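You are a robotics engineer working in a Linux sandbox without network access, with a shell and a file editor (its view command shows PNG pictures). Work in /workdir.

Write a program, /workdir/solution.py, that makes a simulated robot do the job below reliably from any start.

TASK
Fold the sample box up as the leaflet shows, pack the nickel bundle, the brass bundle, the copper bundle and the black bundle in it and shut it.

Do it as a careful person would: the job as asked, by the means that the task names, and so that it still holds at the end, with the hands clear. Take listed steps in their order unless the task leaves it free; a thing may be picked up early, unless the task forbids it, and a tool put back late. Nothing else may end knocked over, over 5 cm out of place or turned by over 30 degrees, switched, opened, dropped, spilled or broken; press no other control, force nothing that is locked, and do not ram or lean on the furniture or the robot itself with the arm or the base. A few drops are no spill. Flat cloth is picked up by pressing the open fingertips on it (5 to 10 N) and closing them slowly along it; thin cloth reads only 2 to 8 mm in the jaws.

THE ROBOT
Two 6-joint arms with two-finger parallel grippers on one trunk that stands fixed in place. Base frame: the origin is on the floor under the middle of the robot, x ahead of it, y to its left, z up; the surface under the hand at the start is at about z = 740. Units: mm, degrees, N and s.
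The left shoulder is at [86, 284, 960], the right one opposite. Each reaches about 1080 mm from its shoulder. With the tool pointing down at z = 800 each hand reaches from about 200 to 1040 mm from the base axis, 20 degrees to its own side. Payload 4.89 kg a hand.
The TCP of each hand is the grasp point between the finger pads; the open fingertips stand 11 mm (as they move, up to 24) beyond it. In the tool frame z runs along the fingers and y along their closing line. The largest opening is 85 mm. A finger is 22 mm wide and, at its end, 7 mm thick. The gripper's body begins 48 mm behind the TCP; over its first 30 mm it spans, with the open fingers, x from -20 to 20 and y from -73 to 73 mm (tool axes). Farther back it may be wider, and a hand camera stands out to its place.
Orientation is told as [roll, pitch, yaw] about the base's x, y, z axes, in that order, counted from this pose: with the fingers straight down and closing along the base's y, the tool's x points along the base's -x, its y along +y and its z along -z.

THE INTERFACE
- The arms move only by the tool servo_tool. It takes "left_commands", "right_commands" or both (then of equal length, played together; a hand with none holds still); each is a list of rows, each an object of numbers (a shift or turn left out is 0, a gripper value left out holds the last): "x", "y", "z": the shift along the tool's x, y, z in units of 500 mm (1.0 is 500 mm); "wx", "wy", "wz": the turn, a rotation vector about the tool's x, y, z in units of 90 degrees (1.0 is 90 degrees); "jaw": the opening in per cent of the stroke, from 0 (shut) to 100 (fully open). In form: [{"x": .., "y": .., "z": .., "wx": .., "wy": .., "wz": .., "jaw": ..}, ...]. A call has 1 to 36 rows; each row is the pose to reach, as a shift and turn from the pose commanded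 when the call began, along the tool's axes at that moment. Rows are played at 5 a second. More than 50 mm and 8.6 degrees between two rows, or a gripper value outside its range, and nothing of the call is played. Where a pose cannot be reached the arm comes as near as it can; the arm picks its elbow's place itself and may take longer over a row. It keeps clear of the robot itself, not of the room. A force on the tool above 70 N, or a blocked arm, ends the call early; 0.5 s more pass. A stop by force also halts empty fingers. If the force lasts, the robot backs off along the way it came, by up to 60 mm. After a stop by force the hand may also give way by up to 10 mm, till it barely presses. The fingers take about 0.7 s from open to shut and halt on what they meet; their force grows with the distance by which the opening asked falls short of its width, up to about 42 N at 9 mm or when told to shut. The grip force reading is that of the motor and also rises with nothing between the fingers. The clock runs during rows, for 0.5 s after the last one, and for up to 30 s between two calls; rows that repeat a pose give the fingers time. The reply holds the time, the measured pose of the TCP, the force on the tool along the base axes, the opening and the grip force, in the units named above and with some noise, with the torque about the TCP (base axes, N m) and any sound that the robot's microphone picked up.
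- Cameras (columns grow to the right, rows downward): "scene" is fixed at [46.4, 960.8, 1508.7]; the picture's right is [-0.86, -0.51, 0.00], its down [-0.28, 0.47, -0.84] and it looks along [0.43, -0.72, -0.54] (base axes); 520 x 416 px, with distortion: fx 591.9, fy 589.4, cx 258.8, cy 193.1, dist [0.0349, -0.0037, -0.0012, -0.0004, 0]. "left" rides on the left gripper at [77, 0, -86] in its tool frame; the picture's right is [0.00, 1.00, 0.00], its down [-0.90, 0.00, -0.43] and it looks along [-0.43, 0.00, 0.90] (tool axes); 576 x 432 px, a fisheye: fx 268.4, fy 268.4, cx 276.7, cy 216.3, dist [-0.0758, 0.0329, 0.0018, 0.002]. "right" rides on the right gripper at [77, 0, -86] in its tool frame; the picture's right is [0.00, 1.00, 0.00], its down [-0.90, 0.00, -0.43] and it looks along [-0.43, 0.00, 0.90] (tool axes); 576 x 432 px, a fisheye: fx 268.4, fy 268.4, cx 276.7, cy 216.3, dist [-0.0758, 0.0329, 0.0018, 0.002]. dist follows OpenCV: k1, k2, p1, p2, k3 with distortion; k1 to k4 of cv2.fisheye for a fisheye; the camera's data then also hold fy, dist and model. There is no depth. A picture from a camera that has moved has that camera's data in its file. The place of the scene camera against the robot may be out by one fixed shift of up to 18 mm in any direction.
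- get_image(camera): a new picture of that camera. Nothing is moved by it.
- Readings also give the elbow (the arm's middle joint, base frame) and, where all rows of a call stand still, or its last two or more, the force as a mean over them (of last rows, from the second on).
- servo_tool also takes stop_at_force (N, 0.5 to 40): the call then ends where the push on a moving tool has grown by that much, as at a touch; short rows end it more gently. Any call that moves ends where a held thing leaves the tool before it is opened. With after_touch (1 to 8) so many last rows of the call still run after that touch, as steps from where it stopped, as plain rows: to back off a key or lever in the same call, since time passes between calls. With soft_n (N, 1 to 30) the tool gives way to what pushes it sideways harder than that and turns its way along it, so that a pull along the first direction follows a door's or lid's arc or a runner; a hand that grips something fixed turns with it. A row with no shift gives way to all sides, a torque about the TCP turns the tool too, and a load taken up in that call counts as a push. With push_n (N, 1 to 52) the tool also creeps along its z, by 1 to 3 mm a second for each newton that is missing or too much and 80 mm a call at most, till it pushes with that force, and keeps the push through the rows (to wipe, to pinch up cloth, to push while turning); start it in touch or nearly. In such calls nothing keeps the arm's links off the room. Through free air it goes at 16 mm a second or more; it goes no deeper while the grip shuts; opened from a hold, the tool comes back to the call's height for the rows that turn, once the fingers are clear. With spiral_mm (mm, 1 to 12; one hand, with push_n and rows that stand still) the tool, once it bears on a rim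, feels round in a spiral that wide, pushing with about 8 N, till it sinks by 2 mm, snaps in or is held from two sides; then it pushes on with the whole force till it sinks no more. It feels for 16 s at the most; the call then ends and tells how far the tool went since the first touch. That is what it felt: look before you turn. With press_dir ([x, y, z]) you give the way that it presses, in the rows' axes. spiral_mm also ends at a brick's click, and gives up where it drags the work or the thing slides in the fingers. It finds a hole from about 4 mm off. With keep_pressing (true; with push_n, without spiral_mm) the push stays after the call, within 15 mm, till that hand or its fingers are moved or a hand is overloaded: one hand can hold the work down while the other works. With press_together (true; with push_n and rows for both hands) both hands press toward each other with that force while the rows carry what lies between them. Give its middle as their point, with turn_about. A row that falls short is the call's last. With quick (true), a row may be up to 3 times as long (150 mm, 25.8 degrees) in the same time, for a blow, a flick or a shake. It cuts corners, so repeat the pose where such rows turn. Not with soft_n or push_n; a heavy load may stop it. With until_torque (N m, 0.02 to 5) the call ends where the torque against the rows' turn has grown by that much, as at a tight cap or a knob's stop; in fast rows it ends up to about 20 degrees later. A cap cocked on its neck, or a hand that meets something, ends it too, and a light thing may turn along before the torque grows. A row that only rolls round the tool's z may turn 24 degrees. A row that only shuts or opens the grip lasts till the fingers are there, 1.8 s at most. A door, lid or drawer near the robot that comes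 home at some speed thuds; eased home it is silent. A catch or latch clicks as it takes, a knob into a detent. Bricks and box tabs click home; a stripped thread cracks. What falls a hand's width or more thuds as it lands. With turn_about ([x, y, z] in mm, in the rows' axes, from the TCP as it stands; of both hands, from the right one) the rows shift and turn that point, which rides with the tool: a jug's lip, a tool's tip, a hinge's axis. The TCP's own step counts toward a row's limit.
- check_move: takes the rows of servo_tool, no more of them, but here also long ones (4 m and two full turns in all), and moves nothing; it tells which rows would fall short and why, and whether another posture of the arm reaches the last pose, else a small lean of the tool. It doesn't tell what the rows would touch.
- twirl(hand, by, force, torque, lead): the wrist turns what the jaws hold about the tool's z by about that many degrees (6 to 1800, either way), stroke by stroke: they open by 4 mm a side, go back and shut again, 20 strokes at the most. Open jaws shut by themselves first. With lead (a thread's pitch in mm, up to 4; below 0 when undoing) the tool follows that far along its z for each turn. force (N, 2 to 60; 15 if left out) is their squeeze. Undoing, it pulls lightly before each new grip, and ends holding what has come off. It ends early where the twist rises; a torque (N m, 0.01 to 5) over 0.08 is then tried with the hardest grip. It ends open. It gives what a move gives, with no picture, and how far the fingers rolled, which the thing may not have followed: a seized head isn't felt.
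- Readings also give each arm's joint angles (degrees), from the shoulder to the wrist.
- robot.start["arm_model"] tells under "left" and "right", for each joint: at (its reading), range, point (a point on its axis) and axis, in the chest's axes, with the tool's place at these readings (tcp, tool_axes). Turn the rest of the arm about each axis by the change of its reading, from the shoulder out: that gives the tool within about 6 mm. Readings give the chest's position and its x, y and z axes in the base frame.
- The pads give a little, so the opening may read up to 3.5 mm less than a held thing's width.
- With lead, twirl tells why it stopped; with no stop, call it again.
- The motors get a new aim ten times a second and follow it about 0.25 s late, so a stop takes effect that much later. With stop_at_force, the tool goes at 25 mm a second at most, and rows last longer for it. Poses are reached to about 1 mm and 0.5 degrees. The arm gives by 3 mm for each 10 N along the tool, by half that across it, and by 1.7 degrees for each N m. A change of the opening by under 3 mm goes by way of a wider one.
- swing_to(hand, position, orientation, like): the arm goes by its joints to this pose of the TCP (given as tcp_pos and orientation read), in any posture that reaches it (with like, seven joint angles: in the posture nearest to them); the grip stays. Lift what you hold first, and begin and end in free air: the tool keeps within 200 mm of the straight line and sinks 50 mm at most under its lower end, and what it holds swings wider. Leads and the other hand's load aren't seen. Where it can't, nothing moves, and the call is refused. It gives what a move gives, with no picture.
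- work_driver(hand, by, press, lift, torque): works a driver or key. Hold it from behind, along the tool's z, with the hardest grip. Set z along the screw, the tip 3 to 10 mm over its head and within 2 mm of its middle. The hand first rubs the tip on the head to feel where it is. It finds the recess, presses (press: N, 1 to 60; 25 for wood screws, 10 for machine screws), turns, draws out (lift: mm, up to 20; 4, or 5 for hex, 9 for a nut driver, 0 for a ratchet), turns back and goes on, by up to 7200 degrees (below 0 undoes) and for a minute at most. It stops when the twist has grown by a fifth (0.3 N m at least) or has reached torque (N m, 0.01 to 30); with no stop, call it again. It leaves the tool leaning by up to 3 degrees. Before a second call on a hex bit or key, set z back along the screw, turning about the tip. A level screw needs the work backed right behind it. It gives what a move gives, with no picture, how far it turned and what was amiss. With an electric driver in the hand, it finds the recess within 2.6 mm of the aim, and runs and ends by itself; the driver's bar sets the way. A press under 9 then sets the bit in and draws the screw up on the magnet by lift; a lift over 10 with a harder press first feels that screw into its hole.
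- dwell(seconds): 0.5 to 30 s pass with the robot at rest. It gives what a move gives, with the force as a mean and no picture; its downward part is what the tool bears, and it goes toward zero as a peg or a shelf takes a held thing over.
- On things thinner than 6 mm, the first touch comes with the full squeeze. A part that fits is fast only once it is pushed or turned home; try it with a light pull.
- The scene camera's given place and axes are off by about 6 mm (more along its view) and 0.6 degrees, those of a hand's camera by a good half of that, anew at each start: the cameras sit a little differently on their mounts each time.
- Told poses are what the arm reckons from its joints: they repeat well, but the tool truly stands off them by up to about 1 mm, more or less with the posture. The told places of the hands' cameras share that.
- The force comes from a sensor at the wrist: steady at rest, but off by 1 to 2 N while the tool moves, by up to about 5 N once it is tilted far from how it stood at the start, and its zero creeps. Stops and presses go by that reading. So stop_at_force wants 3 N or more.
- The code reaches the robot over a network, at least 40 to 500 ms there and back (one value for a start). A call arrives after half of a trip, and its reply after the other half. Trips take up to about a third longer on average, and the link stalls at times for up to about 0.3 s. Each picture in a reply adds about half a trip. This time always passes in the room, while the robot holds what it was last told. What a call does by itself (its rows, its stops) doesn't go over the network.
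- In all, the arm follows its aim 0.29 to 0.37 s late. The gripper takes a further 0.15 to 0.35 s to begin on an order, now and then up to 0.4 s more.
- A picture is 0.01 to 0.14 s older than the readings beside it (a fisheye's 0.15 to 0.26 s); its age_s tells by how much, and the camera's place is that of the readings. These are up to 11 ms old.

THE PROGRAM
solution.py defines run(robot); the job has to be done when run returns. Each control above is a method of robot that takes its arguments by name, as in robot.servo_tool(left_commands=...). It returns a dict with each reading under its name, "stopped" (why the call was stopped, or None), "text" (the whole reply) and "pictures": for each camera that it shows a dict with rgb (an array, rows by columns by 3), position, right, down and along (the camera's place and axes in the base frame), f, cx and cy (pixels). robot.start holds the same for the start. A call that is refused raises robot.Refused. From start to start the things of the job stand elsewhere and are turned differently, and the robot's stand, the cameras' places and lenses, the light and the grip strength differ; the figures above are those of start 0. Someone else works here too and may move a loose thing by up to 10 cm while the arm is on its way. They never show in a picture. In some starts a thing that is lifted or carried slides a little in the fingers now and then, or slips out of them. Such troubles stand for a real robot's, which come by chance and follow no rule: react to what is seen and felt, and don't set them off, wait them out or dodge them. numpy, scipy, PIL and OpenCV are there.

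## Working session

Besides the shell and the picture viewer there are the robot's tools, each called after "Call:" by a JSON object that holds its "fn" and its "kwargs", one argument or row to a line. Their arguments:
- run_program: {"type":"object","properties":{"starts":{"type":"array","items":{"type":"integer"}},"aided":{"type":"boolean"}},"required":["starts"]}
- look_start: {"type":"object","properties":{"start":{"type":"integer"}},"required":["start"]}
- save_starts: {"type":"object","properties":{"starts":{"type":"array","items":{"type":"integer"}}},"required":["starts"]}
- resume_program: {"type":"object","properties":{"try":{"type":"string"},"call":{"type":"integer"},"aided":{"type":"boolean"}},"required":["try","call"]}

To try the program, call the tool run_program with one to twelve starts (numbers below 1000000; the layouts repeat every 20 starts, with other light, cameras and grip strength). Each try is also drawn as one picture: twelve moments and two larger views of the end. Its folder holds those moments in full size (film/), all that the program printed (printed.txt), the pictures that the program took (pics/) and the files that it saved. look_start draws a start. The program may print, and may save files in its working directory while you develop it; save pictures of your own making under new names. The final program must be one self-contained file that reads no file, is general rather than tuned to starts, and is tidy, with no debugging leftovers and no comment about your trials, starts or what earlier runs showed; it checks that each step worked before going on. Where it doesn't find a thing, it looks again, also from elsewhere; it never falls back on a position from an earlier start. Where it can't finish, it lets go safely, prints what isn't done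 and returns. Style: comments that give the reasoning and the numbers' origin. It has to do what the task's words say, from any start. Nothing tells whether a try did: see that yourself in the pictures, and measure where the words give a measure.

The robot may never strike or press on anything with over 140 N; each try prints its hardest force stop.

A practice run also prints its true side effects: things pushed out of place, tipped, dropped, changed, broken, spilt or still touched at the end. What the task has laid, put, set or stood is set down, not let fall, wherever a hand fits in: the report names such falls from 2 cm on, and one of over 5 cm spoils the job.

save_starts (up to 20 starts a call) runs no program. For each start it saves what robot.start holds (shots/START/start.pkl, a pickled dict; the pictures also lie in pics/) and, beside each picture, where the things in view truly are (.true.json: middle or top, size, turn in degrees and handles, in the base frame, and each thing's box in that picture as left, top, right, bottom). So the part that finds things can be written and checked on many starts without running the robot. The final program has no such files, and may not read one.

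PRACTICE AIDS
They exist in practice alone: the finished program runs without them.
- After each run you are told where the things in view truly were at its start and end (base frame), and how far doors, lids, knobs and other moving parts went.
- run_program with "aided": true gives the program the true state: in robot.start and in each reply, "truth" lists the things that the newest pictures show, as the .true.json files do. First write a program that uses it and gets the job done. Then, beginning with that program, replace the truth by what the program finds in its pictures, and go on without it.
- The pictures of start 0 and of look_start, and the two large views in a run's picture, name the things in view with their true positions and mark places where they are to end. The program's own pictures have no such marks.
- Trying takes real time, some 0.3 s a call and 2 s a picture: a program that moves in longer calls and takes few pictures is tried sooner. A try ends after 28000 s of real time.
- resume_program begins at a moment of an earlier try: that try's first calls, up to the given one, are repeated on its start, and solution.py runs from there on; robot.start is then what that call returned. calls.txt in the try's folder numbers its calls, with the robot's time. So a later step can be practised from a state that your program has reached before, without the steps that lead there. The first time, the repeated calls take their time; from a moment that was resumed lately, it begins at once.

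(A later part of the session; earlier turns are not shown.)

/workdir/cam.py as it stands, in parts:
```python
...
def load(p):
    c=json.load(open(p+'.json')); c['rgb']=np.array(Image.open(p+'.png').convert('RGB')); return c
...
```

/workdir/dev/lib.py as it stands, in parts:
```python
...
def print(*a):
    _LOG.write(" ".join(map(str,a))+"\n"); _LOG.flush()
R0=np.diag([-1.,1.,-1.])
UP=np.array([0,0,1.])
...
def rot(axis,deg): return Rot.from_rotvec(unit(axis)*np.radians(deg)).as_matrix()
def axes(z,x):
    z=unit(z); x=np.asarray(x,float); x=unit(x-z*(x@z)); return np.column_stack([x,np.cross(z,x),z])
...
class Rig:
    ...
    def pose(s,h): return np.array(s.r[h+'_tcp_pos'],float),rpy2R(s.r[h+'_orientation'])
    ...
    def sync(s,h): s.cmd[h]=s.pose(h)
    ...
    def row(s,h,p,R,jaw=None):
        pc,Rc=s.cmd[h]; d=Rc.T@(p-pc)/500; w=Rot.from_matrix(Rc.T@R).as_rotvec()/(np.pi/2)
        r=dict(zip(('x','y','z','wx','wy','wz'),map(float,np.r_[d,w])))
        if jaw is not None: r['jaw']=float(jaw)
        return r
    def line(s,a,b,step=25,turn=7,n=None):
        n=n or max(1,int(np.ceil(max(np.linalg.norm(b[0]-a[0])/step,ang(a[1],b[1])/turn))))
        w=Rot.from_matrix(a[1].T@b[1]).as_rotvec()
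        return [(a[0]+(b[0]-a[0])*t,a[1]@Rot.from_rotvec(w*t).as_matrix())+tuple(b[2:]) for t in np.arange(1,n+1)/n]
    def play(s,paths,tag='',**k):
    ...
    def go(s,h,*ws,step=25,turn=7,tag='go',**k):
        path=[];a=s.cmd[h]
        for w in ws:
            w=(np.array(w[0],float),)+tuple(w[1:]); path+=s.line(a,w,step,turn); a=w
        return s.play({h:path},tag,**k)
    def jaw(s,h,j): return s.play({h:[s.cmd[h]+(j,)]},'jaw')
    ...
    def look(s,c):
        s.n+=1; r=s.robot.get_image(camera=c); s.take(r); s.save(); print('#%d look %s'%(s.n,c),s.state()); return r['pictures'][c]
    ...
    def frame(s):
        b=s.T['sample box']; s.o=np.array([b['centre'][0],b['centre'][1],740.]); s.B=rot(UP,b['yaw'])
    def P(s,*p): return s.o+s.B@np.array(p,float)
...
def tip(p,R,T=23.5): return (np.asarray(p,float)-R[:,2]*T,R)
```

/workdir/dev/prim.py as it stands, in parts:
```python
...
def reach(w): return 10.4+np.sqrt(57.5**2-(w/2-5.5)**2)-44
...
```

View /workdir/pics/layouts.png

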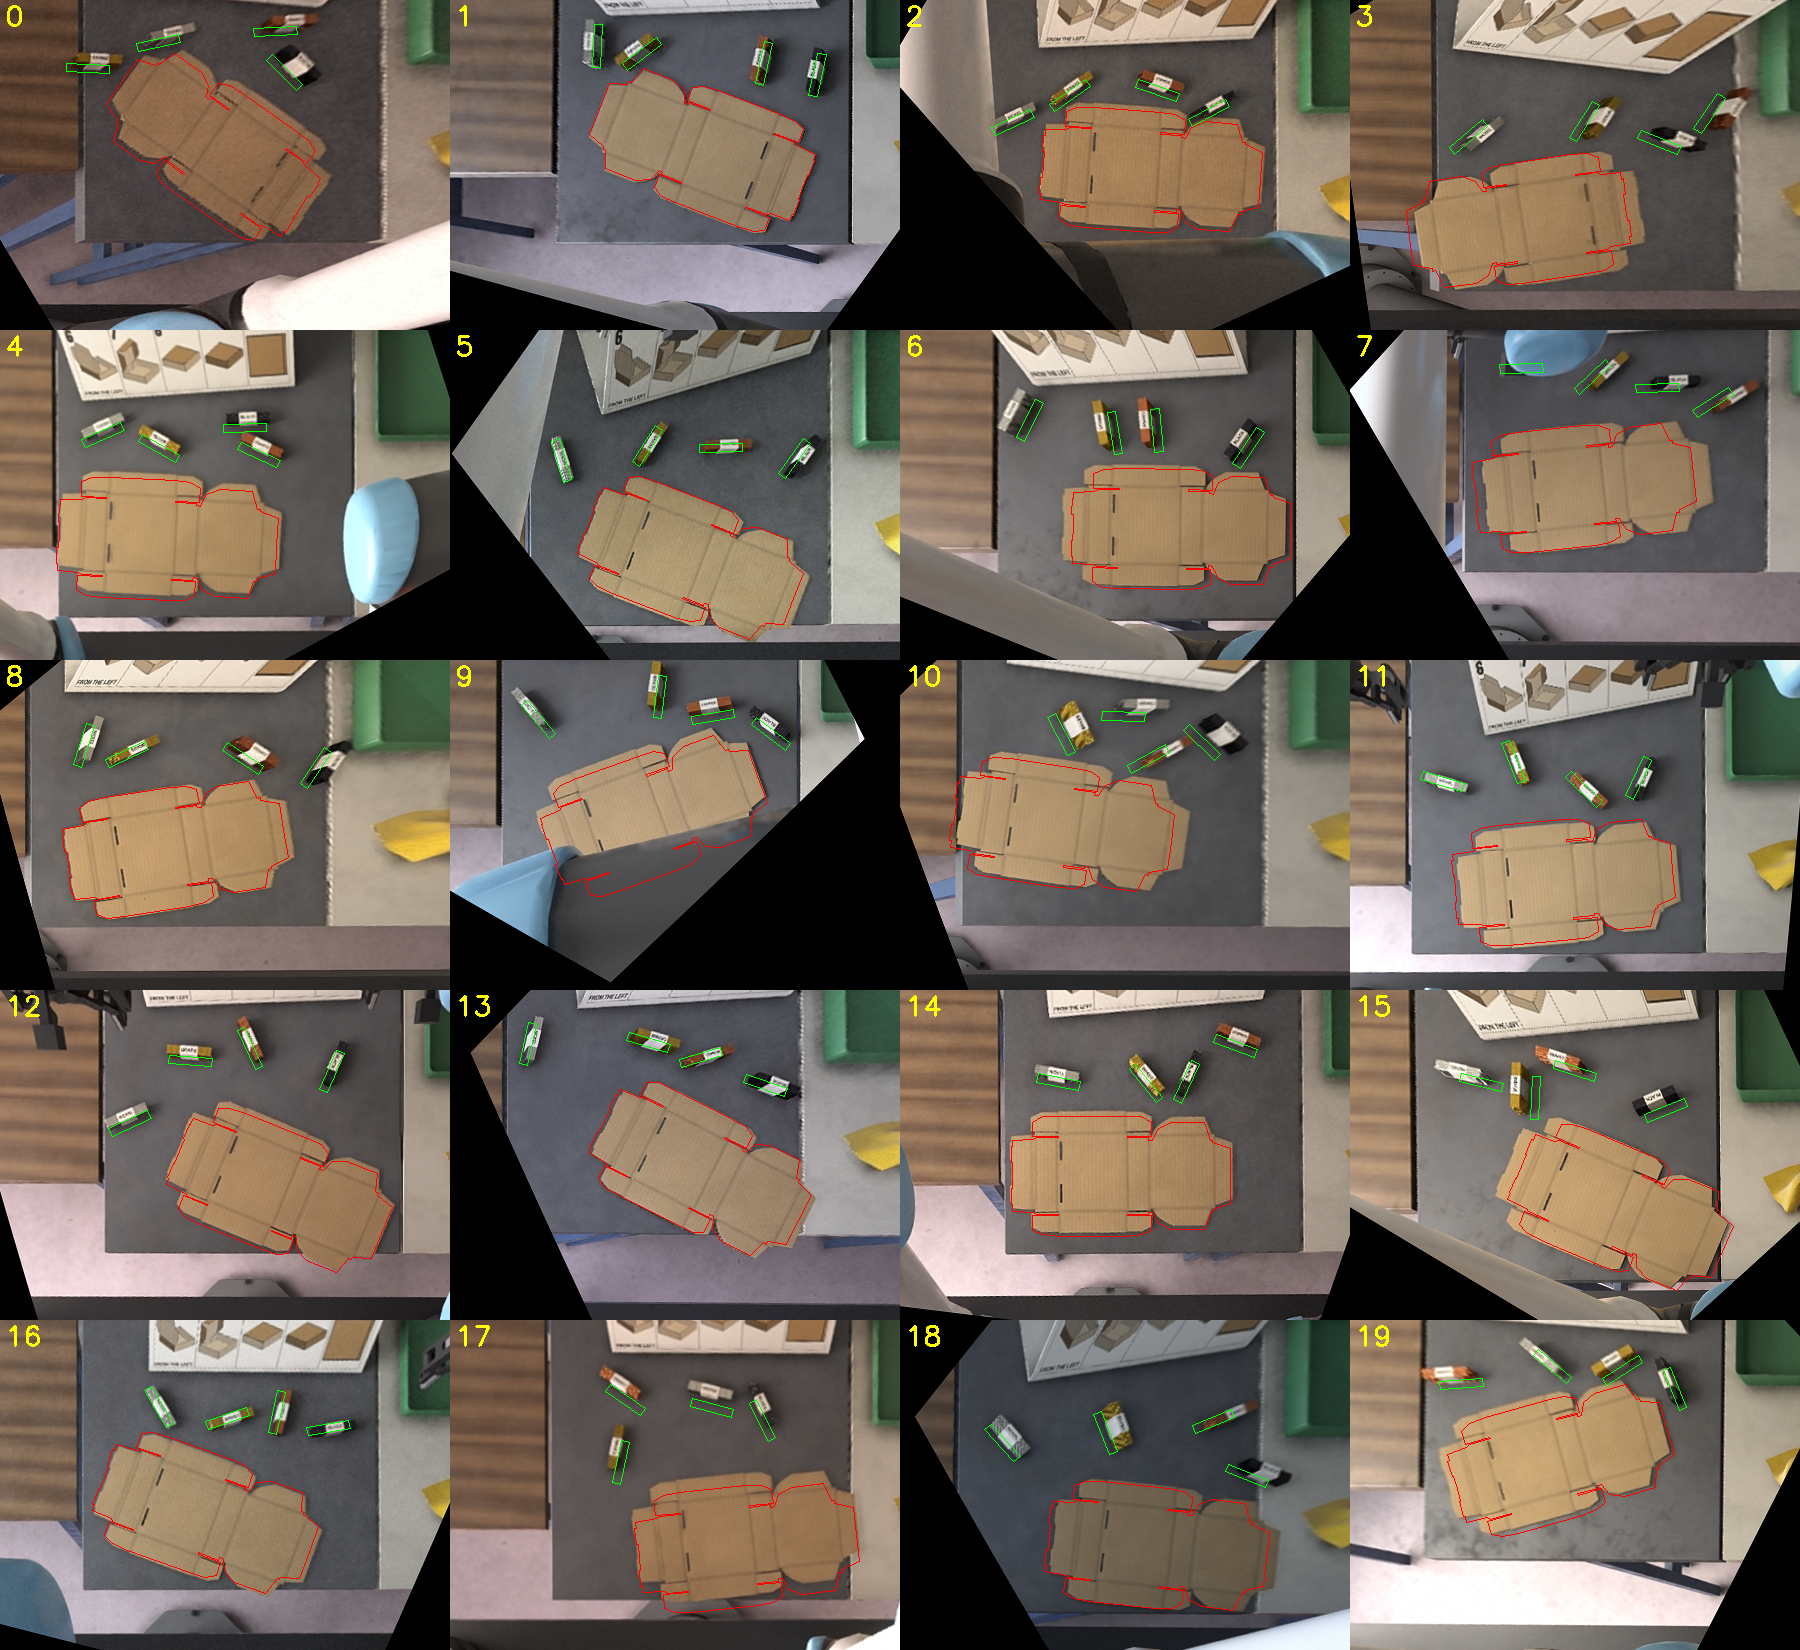

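View /workdir/pics/leaf011.png

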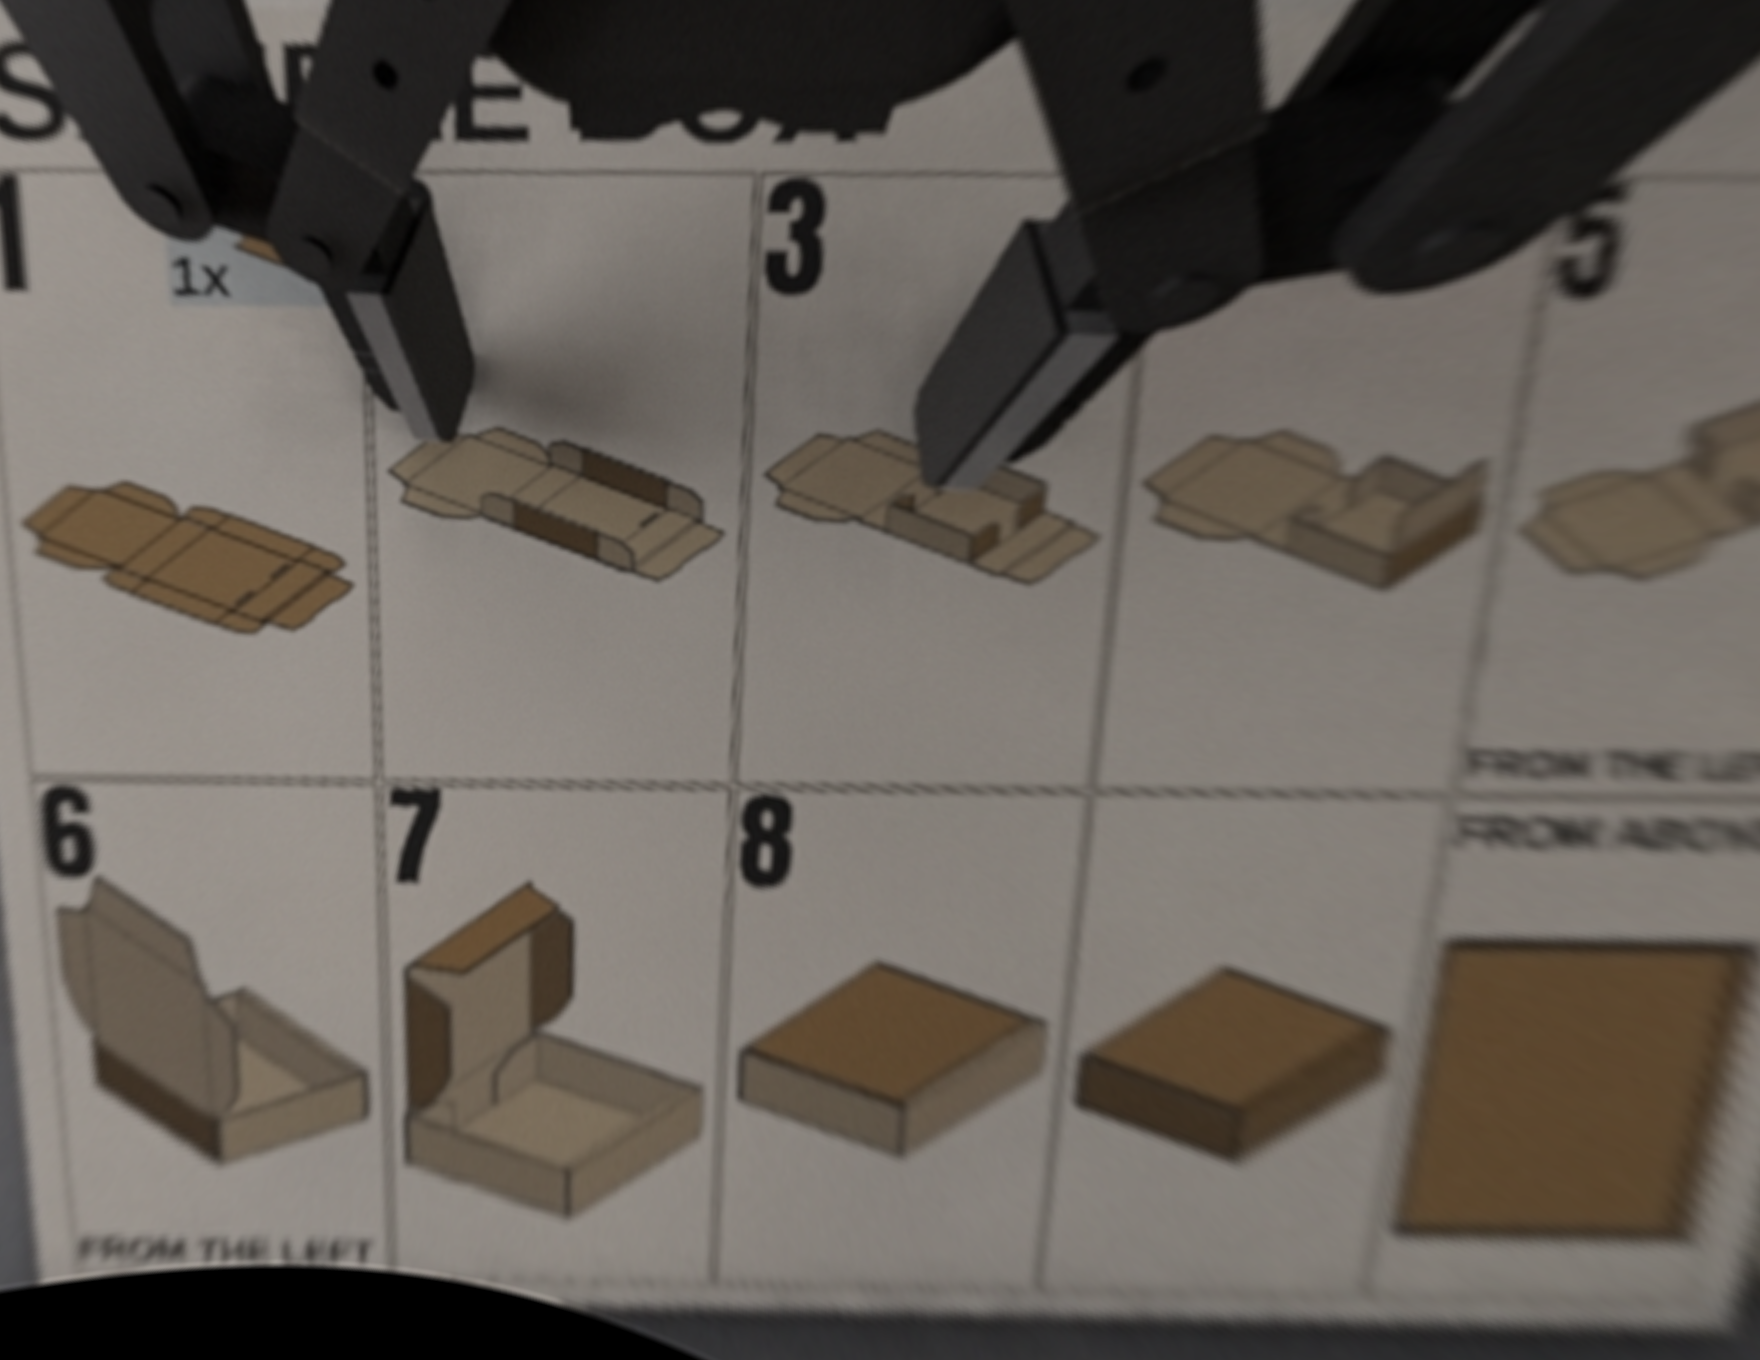

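```bash
cd /workdir; for r in 013 014 015 016 017 018 019 020; do echo "== $r"; cut -c1-210 runs/${r}_start14/log.txt | head -70; done | head -150
```

```text
== 013
#1 2s/2  | L e(-0.3,0.2,0.3) F(0.0,0.4,-0.3) j0 | R e(0.0,0.4,0.3) F(0.3,-0.0,0.3) j0 | box=409,65,741,y-180,t0  
#4 8s/9 press | L e(0.1,0.1,1.4) F(4.5,-0.6,35.6) j0 |   
edge z 0.1 f 13.6 at -1.2 cmd -6.0 1
#10 22s/29 lift | R e(-4.0,0.6,3.5) F(-9.7,1.8,5.9) j0 | LS=54 box=409,65,741,y180,t0  
#11 28s/37 push | R e(-1.7,0.7,1.5) F(-5.7,1.2,2.3) j0 | LS=135  
#12 34s/44 dwell | LFE=-2 LBE=-2  
#13 37s/49 rel | R e(-0.3,0.7,0.0) F(-0.1,0.2,-0.3) j0 | LS=79 LFE=-1 LBE=-1  
edge z 0.1 f 14.0 at -1.9 cmd -6.2 1
#19 52s/73 lift | R e(3.9,0.3,2.0) F(12.8,3.5,9.0) j0 | RS=52 box=411,65,741,y-180,t0  
#20 58s/81 push | R e(1.3,-0.6,0.2) F(5.7,-0.9,1.5) j0 | RS=134 box=412,65,741,y-180,t0  
#21 64s/89 dwell | RS=135 RFE=-1 RBE=-1 box=412,65,741,y-179,t0  
#22 66s/93 rel | R e(-0.8,-0.4,0.0) F(0.3,0.2,0.0) j0 | RS=78  
#25 73s/102 ear | R e(0.3,0.0,0.4) F(1.0,0.4,-0.7) j0 | RS=81 RBE=40  
#26 77s/107 ear | R e(0.4,0.3,0.2) F(-0.7,0.8,-0.1) j0 | RS=67 RBE=153  
#27 81s/112 dwell |   
#28 84s/116 rel | R e(0.6,0.6,0.4) F(0.0,0.2,-0.4) j0 | RBE=88  
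#31 90s/125 ear | R e(-0.1,0.1,0.2) F(-0.6,0.5,0.0) j0 | LS=82 LBE=38  
#32 94s/131 ear | R e(0.5,-0.1,0.1) F(0.9,0.3,0.2) j0 | LS=69 LBE=155  
#33 97s/136 dwell |   
#34 100s/140 rel | R e(0.6,0.2,0.7) F(-0.1,0.2,0.0) j0 | LBE=89  
#35 look left 
#36 102s/144 unpin | L e(0.1,0.3,-12.1) F(-0.3,-1.5,0.6) j0 | box=411,66,741,y-179,t0  
#37 104s/146 unpin | L e(0.5,-0.0,0.6) F(-0.4,-0.5,1.1) j0 |   
#40 110s/153 press | R e(0.5,0.0,0.8) F(5.9,3.9,35.2) j0 |   
#43 117s/165 ear | L e(0.3,-0.1,0.0) F(0.7,1.1,-0.9) j0 | RS=80 RFE=38  
#44 121s/171 ear | L e(-0.4,0.1,0.2) F(-0.2,-0.8,0.1) j0 | RS=68 RFE=155  
#45 125s/175 dwell |   
#46 128s/179 rel | L e(0.1,-0.1,-0.0) F(0.2,0.9,-0.7) j0 | RFE=89  
#49 134s/187 ear | L e(-0.2,0.2,0.2) F(-0.7,-1.5,0.2) j0 | LS=80 LFE=40 box=412,66,741,y-179,t0  
#50 137s/193 ear | L e(-0.6,0.6,0.2) F(0.8,0.5,-0.1) j0 | LS=68 LFE=154  
#51 141s/197 dwell |   
#52 144s/202 rel | L e(0.5,-0.0,0.3) F(0.1,0.1,0.3) j0 | LFE=88  
#53 look scene 
#54 look left 
#55 look right 
edge z 0.4 f 7.6 at -0.4 cmd -2.1 1
#61 156s/223 lift | L e(-0.3,-0.3,0.1) F(-0.0,-0.3,-0.5) j0 | FW=1  
#62 157s/225 go | L e(-0.1,0.3,-0.2) F(0.4,0.6,0.2) j0 |   
== 014
#61 154s/223 dwell | L e(-0.1,-1.8,0.3) F(0.9,-7.0,0.8) j0 | R e(-1.1,0.0,0.3) F(3.2,4.1,37.0) j0 | LS=68 RS=68 LFE=88 RFE=89 LBE=89 RBE=88 box=412,66,741,y-179,t0  
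#62 155s/225 go | L e(-0.1,-3.2,0.3) F(0.5,-10.1,0.7) j0 |   
#63 156s/227 a1 | L e(-0.3,-3.3,-0.7) F(0.5,-10.3,-0.3) j0 |   
#64 157s/229 a2 | L e(-0.3,-3.5,-0.4) F(0.9,-10.0,-0.2) j0 | FW=2  
#65 158s/231 a3 | L e(-0.3,-3.0,-0.9) F(1.2,-9.4,-0.3) j0 |   
#66 look left 
#67 160s/235 a5 | L e(-0.5,-3.3,-0.6) F(0.6,-9.1,-0.4) j0 | FW=3 WT=2 IW=1  
#68 161s/238 a8 | L e(-0.4,-3.0,-0.0) F(0.4,-8.8,0.0) j0 | FW=4 WT=3 IW=3  
#69 162s/240 a12 | L e(-0.4,-3.0,-0.4) F(0.2,-8.3,0.5) j0 | FW=6 WT=6 IW=5  
#70 164s/242 a20 | L e(-0.3,-2.0,0.3) F(1.6,-7.1,1.3) j0 | FW=10 WT=11 IW=10  
#71 166s/246 a30 | L e(-0.4,-2.0,0.2) F(0.9,-5.4,1.5) j0 | FW=17 WT=14 IW=12  
#72 167s/249 a40 | L e(-0.3,-0.0,-0.1) F(0.0,0.3,-0.3) j0 | FW=3 WT=-1 IW=-1  
#73 169s/251 a50 | L e(-0.5,0.1,0.1) F(0.3,0.1,-0.2) j0 |   
#74 170s/254 go | L e(-0.1,0.0,-0.0) F(0.0,0.9,0.5) j0 |   
== 015
edge z 0.6 f 13.0 at -0.3 cmd -4.4 1
#61 156s/232 lift | L e(-0.3,-2.3,2.7) F(1.8,-6.8,7.4) j0 | LS=68 RS=68 LFE=88 RFE=89 LBE=89 RBE=88 WT=16 IW=53 box=412,66,741,y-179,t0  
#62 158s/236 rel | L e(0.0,-0.3,-0.5) F(0.2,1.0,-0.1) j0 | WT=4 IW=23  
{'name': 'sample box inner wall', 'centre': [410.0, 203.0, 752.0], 'handles': [[410.0, 215.0, 758.0]], 'moves': 'turns', 'axis': [1.0, 0.01, 0.0], 'pivot': [411.0, 185.0, 742.0], 'now': 23.2, 'shut_open': [90.0
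#63 160s/240 go | L e(0.4,0.2,-0.4) F(0.0,0.2,0.2) j0 |   
#64 162s/242 a15 | L e(-0.4,-2.4,-0.1) F(0.8,-6.8,2.5) j0 | WT=5 IW=24  
#65 163s/244 a25 | L e(-0.2,-0.8,-0.3) F(1.0,-2.4,0.4) j0 | FW=3 WT=10 IW=34  
#66 165s/246 a35 | L e(-0.1,-0.7,-0.9) F(-0.2,-0.9,-0.1) j0 | FW=9 WT=12 IW=39  
#67 166s/249 a45 | L e(-0.2,-0.6,-0.5) F(0.2,-1.3,-0.5) j0 | FW=17 WT=14 IW=42  
#68 168s/252 a55 | L e(-0.1,-0.4,-0.7) F(1.2,-1.5,-0.9) j0 | FW=25 WT=16 IW=46  
#69 169s/254 a65 | L e(-0.2,-1.2,-0.2) F(0.7,-3.8,1.5) j0 | FW=34 WT=18 IW=50  
#70 171s/256 a75 | L e(-0.1,-0.5,0.8) F(0.4,-3.0,3.0) j0 | FW=45 WT=19 IW=55  
#71 172s/258 a85 | L e(-0.0,-0.2,0.8) F(0.9,-2.5,4.0) j0 | FW=57 IW=60 box=413,66,741,y-179,t0  
#72 174s/260 a95 | L e(0.1,-0.5,0.9) F(0.6,-1.7,3.2) j0 | FW=68 IW=63  
#73 175s/263 -55,64 | L e(-0.1,-0.4,0.4) F(0.5,-1.2,2.5) j0 | FW=77 WT=17 IW=58  
#74 176s/265 -48,61 | L e(-0.2,-0.2,1.3) F(2.2,-0.9,4.9) j0 | LFE=95 RFE=95 FW=83  
#75 177s/267 -42,56 | L e(-0.2,0.8,3.1) F(1.0,0.6,8.2) j0 | LS=70 RS=70 LFE=106 RFE=106 FW=90  
#76 179s/269 -36,50 | L e(-0.3,1.1,4.8) F(4.2,0.5,14.2) j0 | LS=73 RS=73 LFE=117 RFE=117 FW=97 IW=60  
#77 180s/271 -32,46 | L e(-0.3,-1.8,7.3) F(5.0,-8.7,23.4) j0 | LS=74 RS=74 LFE=119 RFE=119 WT=20 IW=58  
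#78 185s/279 dwell | LS=76 RS=76 LFE=122 RFE=122 FW=96 WT=25  
#79 look left 
#80 look scene 
#81 189s/290 rel | L e(0.2,-0.0,-0.7) F(0.4,0.4,-0.2) j0 | LFE=88 RFE=89 FW=55 WT=11 IW=32  
== 016
#58 152s/10 nudge | L e(4.8,-1.0,0.9) F(17.2,-3.2,3.7) j0 | LS=68 RS=92 LFE=88 RFE=89 LBE=89 RBE=88 box=416,66,741,y179,t0  
#59 154s/13 dwell | box=417,66,741,y179,t0  
#60 157s/17 rel | L e(-0.3,-0.3,-0.5) F(0.4,0.4,-1.0) j0 | RS=79  
#63 162s/25 nudge | L e(-7.1,-2.1,2.1) F(-20.5,-4.1,1.6) j0 | LS=92 BW=1 LID=-1 box=410,66,741,y-178,t0  
#64 164s/29 dwell | box=409,66,741,y-178,t0  
#65 166s/35 rel | L e(0.3,-0.4,0.4) F(0.5,1.1,-0.8) j0 | LS=79  
edge z 0.5 f 13.4 at -1.2 cmd -4.2 1
#71 177s/55 lift | L e(-1.3,-3.6,1.4) F(-0.1,-11.5,5.1) j0 | WT=22 IW=22 box=411,65,741,y-178,t0  
#72 178s/58 -138,33 | L e(-1.3,-3.6,3.6) F(0.6,-13.3,11.5) j0 | WT=21 IW=34  
#73 180s/60 -128,34 | L e(-1.5,-1.9,7.1) F(1.7,-9.8,21.0) j0 | WT=7 IW=67  
#74 181s/62 -118,35 | L e(-1.7,0.0,7.7) F(0.1,-2.9,20.9) j0 | WT=4 IW=87  
#75 183s/64 -108,34 | L e(-2.0,1.7,6.8) F(0.5,2.9,18.9) j0 | IW=104  
#76 184s/67 -98,30 | L e(-2.3,3.0,5.8) F(-0.6,6.2,14.4) j0 | WT=5 IW=121  
#77 186s/69 -91,23 | L e(-0.6,-0.5,0.5) F(-1.1,-2.4,1.6) j0 | WT=16 IW=130  
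#78 187s/72 -87,15 | L e(-0.7,-0.1,0.4) F(1.2,-1.4,2.4) j0 | IW=146  
#79 192s/78 dwell |   
#80 look left 
#81 195s/82 rel | L e(-0.4,0.3,-0.2) F(0.6,0.9,-0.3) j0 | FW=1 WT=8 IW=85  
#82 look left 
#83 look right 
== 017
edge z 0.5 f 12.6 at -0.6 cmd -4.6 1
#89 206s/113 lift | L e(-0.3,-1.9,1.3) F(-0.6,-6.9,4.1) j0 | LS=79 RS=79 LFE=88 RFE=89 LBE=89 RBE=88 FW=50 WT=10 IW=85 BW=1 box=411,65,741,y-178,t0  
#90 208s/117 rel | L e(0.3,-0.1,-0.3) F(0.3,0.6,0.8) j0 | FW=21 WT=8  
#91 211s/121 -100,15 | L e(-0.7,-9.7,4.3) F(0.2,-33.9,15.8) j0 | FW=26 box=412,62,741,y-178,t0  
#92 213s/125 -85,22 | L e(-0.2,-1.1,0.2) F(-0.2,-3.9,1.6) j0 | FW=66 box=412,61,741,y-178,t0  
#93 214s/127 -75,25 | L e(-0.0,-0.6,0.2) F(-1.1,-3.0,0.4) j0 | FW=79  
#94 215s/129 -70,25 | L e(0.5,-0.9,-0.2) F(0.2,-2.7,1.5) j0 | FW=85 box=412,62,741,y-178,t0  
#95 220s/135 dwell | LFE=89 FW=86  
#96 look right 
#97 224s/143 rel | L e(0.3,-0.3,0.2) F(0.7,0.1,-0.6) j0 | LFE=88 FW=48 box=412,63,741,y-178,t0  
#98 look left 
#99 look right 
== 018
#100 226s/63 jaw | L e(0.3,-0.5,-0.4) F(0.1,-0.0,0.1) j65 | LS=79 RS=79 LFE=88 RFE=89 LBE=89 RBE=88 FW=48 WT=8 IW=85 BW=1 box=412,63,741,y-178,t0  
#101 229s/67 swing | L e(-0.4,0.4,0.1) F(-0.3,-1.3,0.9) j65 |   
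#102 231s/71 go | L e(-0.3,0.6,0.5) F(-0.8,-1.1,1.3) j65 |   
#103 232s/74 a | L e(0.3,-0.1,0.1) F(-0.5,-3.7,1.4) j65 | FW=64  
#104 234s/77 b | L e(0.2,-1.5,0.8) F(-0.5,-6.1,2.9) j66 | FW=82  
#105 look left 
#106 236s/83 d5 | L e(-0.5,-0.4,0.8) F(-0.6,-3.7,2.3) j44 | LS=78 RS=78 LFE=89 FW=87 IW=86 box=413,64,741,y-178,t0  
#107 238s/87 d20 | L e(-0.1,-0.3,2.0) F(-1.8,-2.1,5.5) j40 | LS=79 RS=80 RFE=90 WT=5 IW=100  
#108 239s/90 d35 | L e(-0.2,-0.3,2.8) F(-1.3,-2.3,7.9) j31 | LS=81 RS=82 LFE=91 RFE=91 FW=91 WT=11 IW=109  
#109 241s/94 d50 | L e(-0.1,0.1,4.8) F(1.7,-0.5,13.7) j29 | LS=82 LFE=90 RFE=90 FW=89 WT=17 IW=112  
#110 look left LS=83 RS=83
#111 243s/100 d65 | L e(-0.4,1.9,5.2) F(3.8,3.0,14.2) j25 | LS=84 RS=84 FW=90 WT=22 IW=117  
#112 244s/103 d78 | L e(-0.4,2.0,6.0) F(3.7,3.3,15.9) j21 | LS=85 RS=85 WT=31 IW=119  
#113 246s/107 d90 | L e(-0.2,0.7,4.9) F(1.4,-1.3,12.3) j13 | LS=87 RS=87 WT=46 IW=123  
#114 look left WT=48
#115 248s/113 jaw | L e(-0.4,-1.1,3.4) F(0.7,-5.9,9.3) j9 | FW=91 WT=57 IW=122  
#116 249s/116 dwell | WT=58 IW=121  
#117 251s/119 down | L e(-0.4,-1.1,7.2) F(3.9,-6.5,20.1) j9 | LS=88 RS=88  
#118 252s/121 down | L e(-0.4,-1.1,11.1) F(6.1,-8.2,30.8) j9 | WT=59 IW=120  
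#119 look left 
#120 look right 
#121 256s/131 jaw | L e(-0.0,-0.9,11.7) F(0.2,1.4,1.1) j34 | LS=87 RS=87 LFE=89 RFE=89 FW=88 WT=42 IW=111  
#122 258s/135 up | L e(-0.1,0.1,0.2) F(0.7,0.4,-0.5) j34 | LS=81 RS=81 LFE=86 RFE=86 FW=52 WT=31 IW=82  
#123 look left 
#124 look right 
== 019
#100 226s/4 jaw | L e(0.6,-0.4,-0.3) F(0.1,-0.0,0.1) j65 | LS=79 RS=79 LFE=88 RFE=89 LBE=89 RBE=88 FW=48 WT=8 IW=85 BW=1 box=412,63,741,y-178,t0  
#101 229s/7 swing | L e(-0.1,0.3,0.1) F(-0.7,-1.4,0.5) j65 |   
#102 231s/10 go | L e(-0.4,-0.2,0.7) F(-0.7,-0.9,1.2) j65 |   
#103 233s/13 b | L e(-0.6,-1.0,0.8) F(-1.8,-5.4,2.7) j66 | FW=86  
#104 236s/18 roll | L e(-1.5,0.3,13.3) F(1.6,-5.7,7.2) j24 | LS=82 RS=82 LFE=90 RFE=90 FW=89 WT=17 IW=112 box=413,64,741,y-178,t0 STOP in row 11 (left hand): the held thing left the tool; the comma 
#105 238s/21 jaw | L e(0.1,-0.9,-0.2) F(2.3,-6.0,6.3) j21 | LS=84 RS=84 FW=90 WT=16 IW=118  
#106 239s/23 unpin | L e(-0.9,0.1,-0.5) F(1.0,-2.1,6.1) j20 | R e(-0.2,0.2,-13.8) F(-1.2,1.7,0.0) j0 | WT=17 IW=122 BW=0 box=413,61,742,y-178,t0  
#107 241s/27 unpin | L e(-0.5,-0.1,-0.9) F(-0.3,-1.5,3.1) j17 | R e(-0.4,0.0,0.3) F(-1.3,1.4,-0.1) j0 | LS=86 RS=86 WT=21 IW=127 BW=-1 box=413,58,747,y-178,t4  
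#108 244s/30 swing | R e(-0.6,0.1,-0.2) F(-0.4,2.0,0.9) j0 | WT=33 IW=126 box=413,54,758,y-178,t14  
#109 look left WT=34 box=413,54,759,y-178,t14
#110 look right WT=35 box=413,53,760,y-178,t15
```

```bash
cd /workdir; python - <<'E'
import pickle,numpy as np
for i in range(20):
    s=pickle.load(open('shots/%d/start.pkl'%i,'rb'))
    print(i,s['left_tcp_pos'],s['left_orientation'],s['right_tcp_pos'],s['right_orientation'],[round(s['pictures'][c]['f']) for c in('left','right')])
print(s['arm_model']); print({k:v for k,v in s['pictures']['left'].items() if k!='rgb'}); print(s.keys())
E
```

```text
0 [672.0, 401.8, 1006.2] [0.0, -0.1, 0.1] [559.3, -250.0, 1056.9] [0.0, 0.0, -0.1] [268, 268]
1 [569.7, 196.6, 1055.0] [0.0, 0.0, 0.1] [650.0, -466.5, 1049.0] [0.0, 0.0, 0.0] [268, 268]
2 [625.9, 297.1, 1052.0] [0.0, 0.0, 0.1] [714.5, -346.3, 997.9] [-0.2, -0.1, 0.0] [268, 268]
3 [679.9, 336.2, 1031.4] [0.0, 0.0, 0.0] [529.2, -185.7, 1081.0] [0.0, 0.0, -0.1] [268, 268]
4 [636.3, 440.5, 1016.1] [0.0, -0.1, 0.0] [654.8, -178.1, 984.4] [0.0, 0.0, -0.1] [268, 268]
5 [530.0, 182.3, 1055.7] [-0.1, -0.2, -0.1] [652.9, -282.5, 964.9] [0.0, 0.0, -0.1] [268, 268]
6 [541.8, 144.9, 980.6] [0.0, 0.0, 0.0] [596.3, -260.0, 1033.6] [0.0, 0.1, -0.1] [268, 268]
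7 [594.6, 248.8, 979.7] [0.0, 0.0, 0.0] [609.4, -236.4, 988.9] [0.0, 0.0, 0.0] [268, 268]
8 [564.9, 343.1, 1065.6] [0.0, 0.0, 0.0] [609.4, -136.5, 1036.5] [0.0, 0.0, 0.0] [268, 268]
9 [600.9, 304.7, 984.2] [0.1, 0.0, 0.1] [623.1, -173.5, 1020.3] [0.0, -0.1, 0.2] [268, 268]
10 [621.3, 307.9, 988.0] [0.0, -0.1, -0.1] [545.7, -127.6, 1058.5] [0.0, 0.0, 0.0] [268, 268]
11 [530.7, 330.2, 1017.1] [0.0, 0.0, 0.0] [548.9, -117.7, 1065.6] [0.0, 0.0, -0.1] [268, 268]
12 [537.1, 160.4, 1028.3] [0.0, 0.0, 0.0] [593.6, -282.0, 985.0] [0.0, 0.0, 0.1] [268, 268]
13 [542.1, 247.3, 1043.4] [0.0, 0.0, 0.0] [612.2, -248.7, 1008.8] [0.0, 0.0, 0.0] [268, 268]
14 [686.3, 311.8, 983.1] [0.0, 0.0, 0.1] [657.0, -293.7, 1045.4] [0.0, 0.0, 0.0] [268, 268]
15 [580.3, 234.2, 986.5] [0.0, 0.0, 0.0] [529.7, -182.6, 1040.8] [0.0, 0.1, 0.0] [268, 268]
16 [650.1, 356.7, 1073.7] [0.0, 0.0, 0.0] [503.0, -247.3, 1074.5] [0.0, 0.0, 0.0] [268, 268]
17 [672.6, 222.8, 981.4] [0.0, 0.0, 0.0] [659.6, -377.8, 1036.1] [-0.1, 0.0, 0.1] [268, 268]
18 [618.1, 187.0, 1030.0] [0.0, 0.0, 0.0] [672.9, -364.4, 1042.4] [-0.2, -0.1, 0.1] [268, 268]
19 [542.5, 260.0, 982.5] [0.0, 0.0, 0.0] [557.6, -232.2, 1080.7] [0.0, 0.0, 0.0] [268, 268]
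{'left': {'at': [3.08, 4.41, 0.0, 109.6, 113.98, 90.0, 3.11], 'range': [[-170.0, 170.0], [-95.0, 112.0], [0.0, 0.0], [2.0, 164.0], [-66.0, 273.0], [-170.0, 170.0], [-175.0, 175.0]], 'point': [[60.0, 420.0, 0.0], [52.6, 282.2, 0.0], [52.6, 282.2, 0.0], [92.2, 411.3, 423.7], [449.8, 392.0, 264.3], [443.0, 265.2, 264.3], [542.8, 259.8, 164.2]], 'axis': [[0.0, 0.0, -1.0], [0.0537, 0.9986, 0.0], [0.0, 0.0, 0.0], [0.0537, 0.9986, 0.0], [-0.0537, -0.9986, 0.0], [0.9986, -0.0537, -0.0004], [0.0004, -0.0001, 1.0]], 'slides': [False, False, False, False, False, False, False], 'tcp': [542.7, 259.9, 22.2], 'tool_axes': [[-1.0, -0.0005, 0.0004], [-0.0005, 1.0, 0.0001], [-0.0004, 0.0001, -1.0]]}, 'right': {'at': [6.09, 3.71, 0.0, 95.27, 98.97, 90.03, 6.08], 'range': [[-170.0, 170.0], [-95.0, 112.0], [0.0, 0.0], [2.0, 164.0], [-66.0, 273.0], [-170.0, 170.0], [-175.0, 175.0]], 'point': [[60.0, -420.0, 0.0], [45.4, -282.8, 0.0], [45.4, -282.8, 0.0], [86.6, -410.1, 424.1], [471.6, -369.1, 362.9], [458.2, -242.8, 362.9], [557.6, -232.2, 262.9]], 'axis': [[0.0, 0.0, 1.0], [-0.1061, 0.9944, 0.0], [0.0, 0.0, 0.0], [-0.1061, 0.9944, 0.0], [0.1061, -0.9944, 0.0], [-0.9944, -0.1061, 0.0001], [0.0, -0.0006, -1.0]], 'slides': [False, False, False, False, False, False, False], 'tcp': [557.6, -232.3, 120.9], 'tool_axes': [[-1.0, -0.0001, 0.0], [-0.0001, 1.0, -0.0006], [0.0, -0.0006, -1.0]]}}
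{'position': array([ 466.1,  260.4, 1068.9]), 'right': array([1.5e-03, 1.0e+00, 3.0e-04]), 'down': array([ 0.9026, -0.0014,  0.4306]), 'along': array([ 4.306e-01, -4.000e-04, -9.026e-01]), 'f': 268.4, 'cx': 276.7, 'cy': 216.3, 'fy': 268.4, 'dist': array([-0.0758,  0.0329,  0.0018,  0.002 ]), 'model': 'fisheye', 'age_s': 0.209}
dict_keys(['stopped', 'text', 'time_s', 'left_tcp_pos', 'left_orientation', 'left_contact_force', 'left_moment', 'left_opening', 'left_grasp_force', 'left_joint angles', 'left_elbow', 'right_tcp_pos', 'right_orientation', 'right_contact_force', 'right_moment', 'right_opening', 'right_grasp_force', 'right_joint angles', 'right_elbow', 'chest position', 'chest axes', 'pictures', 'arm_model'])
```

```bash
cd /workdir/dev; cat > e20.py <<'E'
def view(cam,head,tilt):
    h=np.array([-np.cos(np.radians(head)),-np.sin(np.radians(head)),0]); t=np.radians(tilt)
    R=axes(-UP*np.cos(t)+h*np.sin(t),h); return np.array(cam,float)-R@[77,0,-86],R
def drag(g,h,at,d,turn=0,n=10):
    R=axes(-UP,[-1,0,0]); T=reach(70)
    g.jaw(h,70/.85)
    g.go(h,tip(at+UP*100,R,T),step=45)
    g.go(h,tip(at+UP*15,R,T),tip(at+UP*6,R,T))
    g.play({h:[g.cmd[h]]*4},'press',push_n=n)
    g.sync(h); p=g.cmd[h][0]
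    g.go(h,(p+d,rot(UP,turn)@R),step=6,turn=3,push_n=n,tag='drag')
    print(g.r['text'])
    g.cmd[h]=(g.pose(h)[0],g.cmd[h][1])
    p,R=g.cmd[h]; g.go(h,(p+UP*100,R),tag='up')
    print(g.r['text'])
    g.sync(h)
    g.jaw(h,0)
def run(robot):
    g=Rig(robot); g.frame(); S={'left':1,'right':-1}
    def both(f):
        ps={h:f(S[h]) for h in S}; n=max(len(g.line(g.cmd[h],ps[h],45,8)) for h in S)
        g.play({h:g.line(g.cmd[h],ps[h]+(0,),n=n) for h in S})
    both(lambda s:view((400,s*200,1250),0,0))
    g.look('left'); g.look('right')
    park=lambda s:(np.array([350,s*520,1050.]),R0)
    both(park)
    c=g.P(0,55,0)
    for h,s in S.items():
        for head,off in((-75,(0,-70)),(0,(70,0)),(75,(0,70))):
            g.go(h,view(c+[off[0],s*off[1],300],s*head,20),step=45,turn=8); g.look(h)
        if h=='left':
            for n in('nickel','brass','copper','black'):
                t=g.T[n+' bundle']; b=np.array(t['centre'],float); b[2]=740
                g.go(h,view(b+[-50,0,230],0,0),step=45,turn=8); g.look(h)
        g.go(h,park(s),step=45,turn=8)
    if g.o[0]<330:
        h='right'
        g.go(h,tip([400,0,850],R0),step=45)
        for head in(0,90,-90,170):
            for y in(-250,-100,0,150):
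                p,R=g.cmd[h]; Q=rot(UP,head)@R0
                rows=[g.row(h,*tip([400,0,850],rot(UP,head/2)@R0))]+[g.row(h,*tip([x,y,745],Q)) for x in range(300,139,-20)]
                g.n+=1; r=robot.check_move(right_commands=rows); print(head,y,r['text'][:420])
        drag(g,'right',g.P(0,55,0),np.array([45,70,0.]),-6)
    else:
        drag(g,'left',g.P(0,55,0),np.array([-20,0,0.]),35 if abs(g.T['sample box']['yaw'])<90 else 27)
    g.look('left')
E
./mk prim.py e20.py
```

```text
(no output)
```

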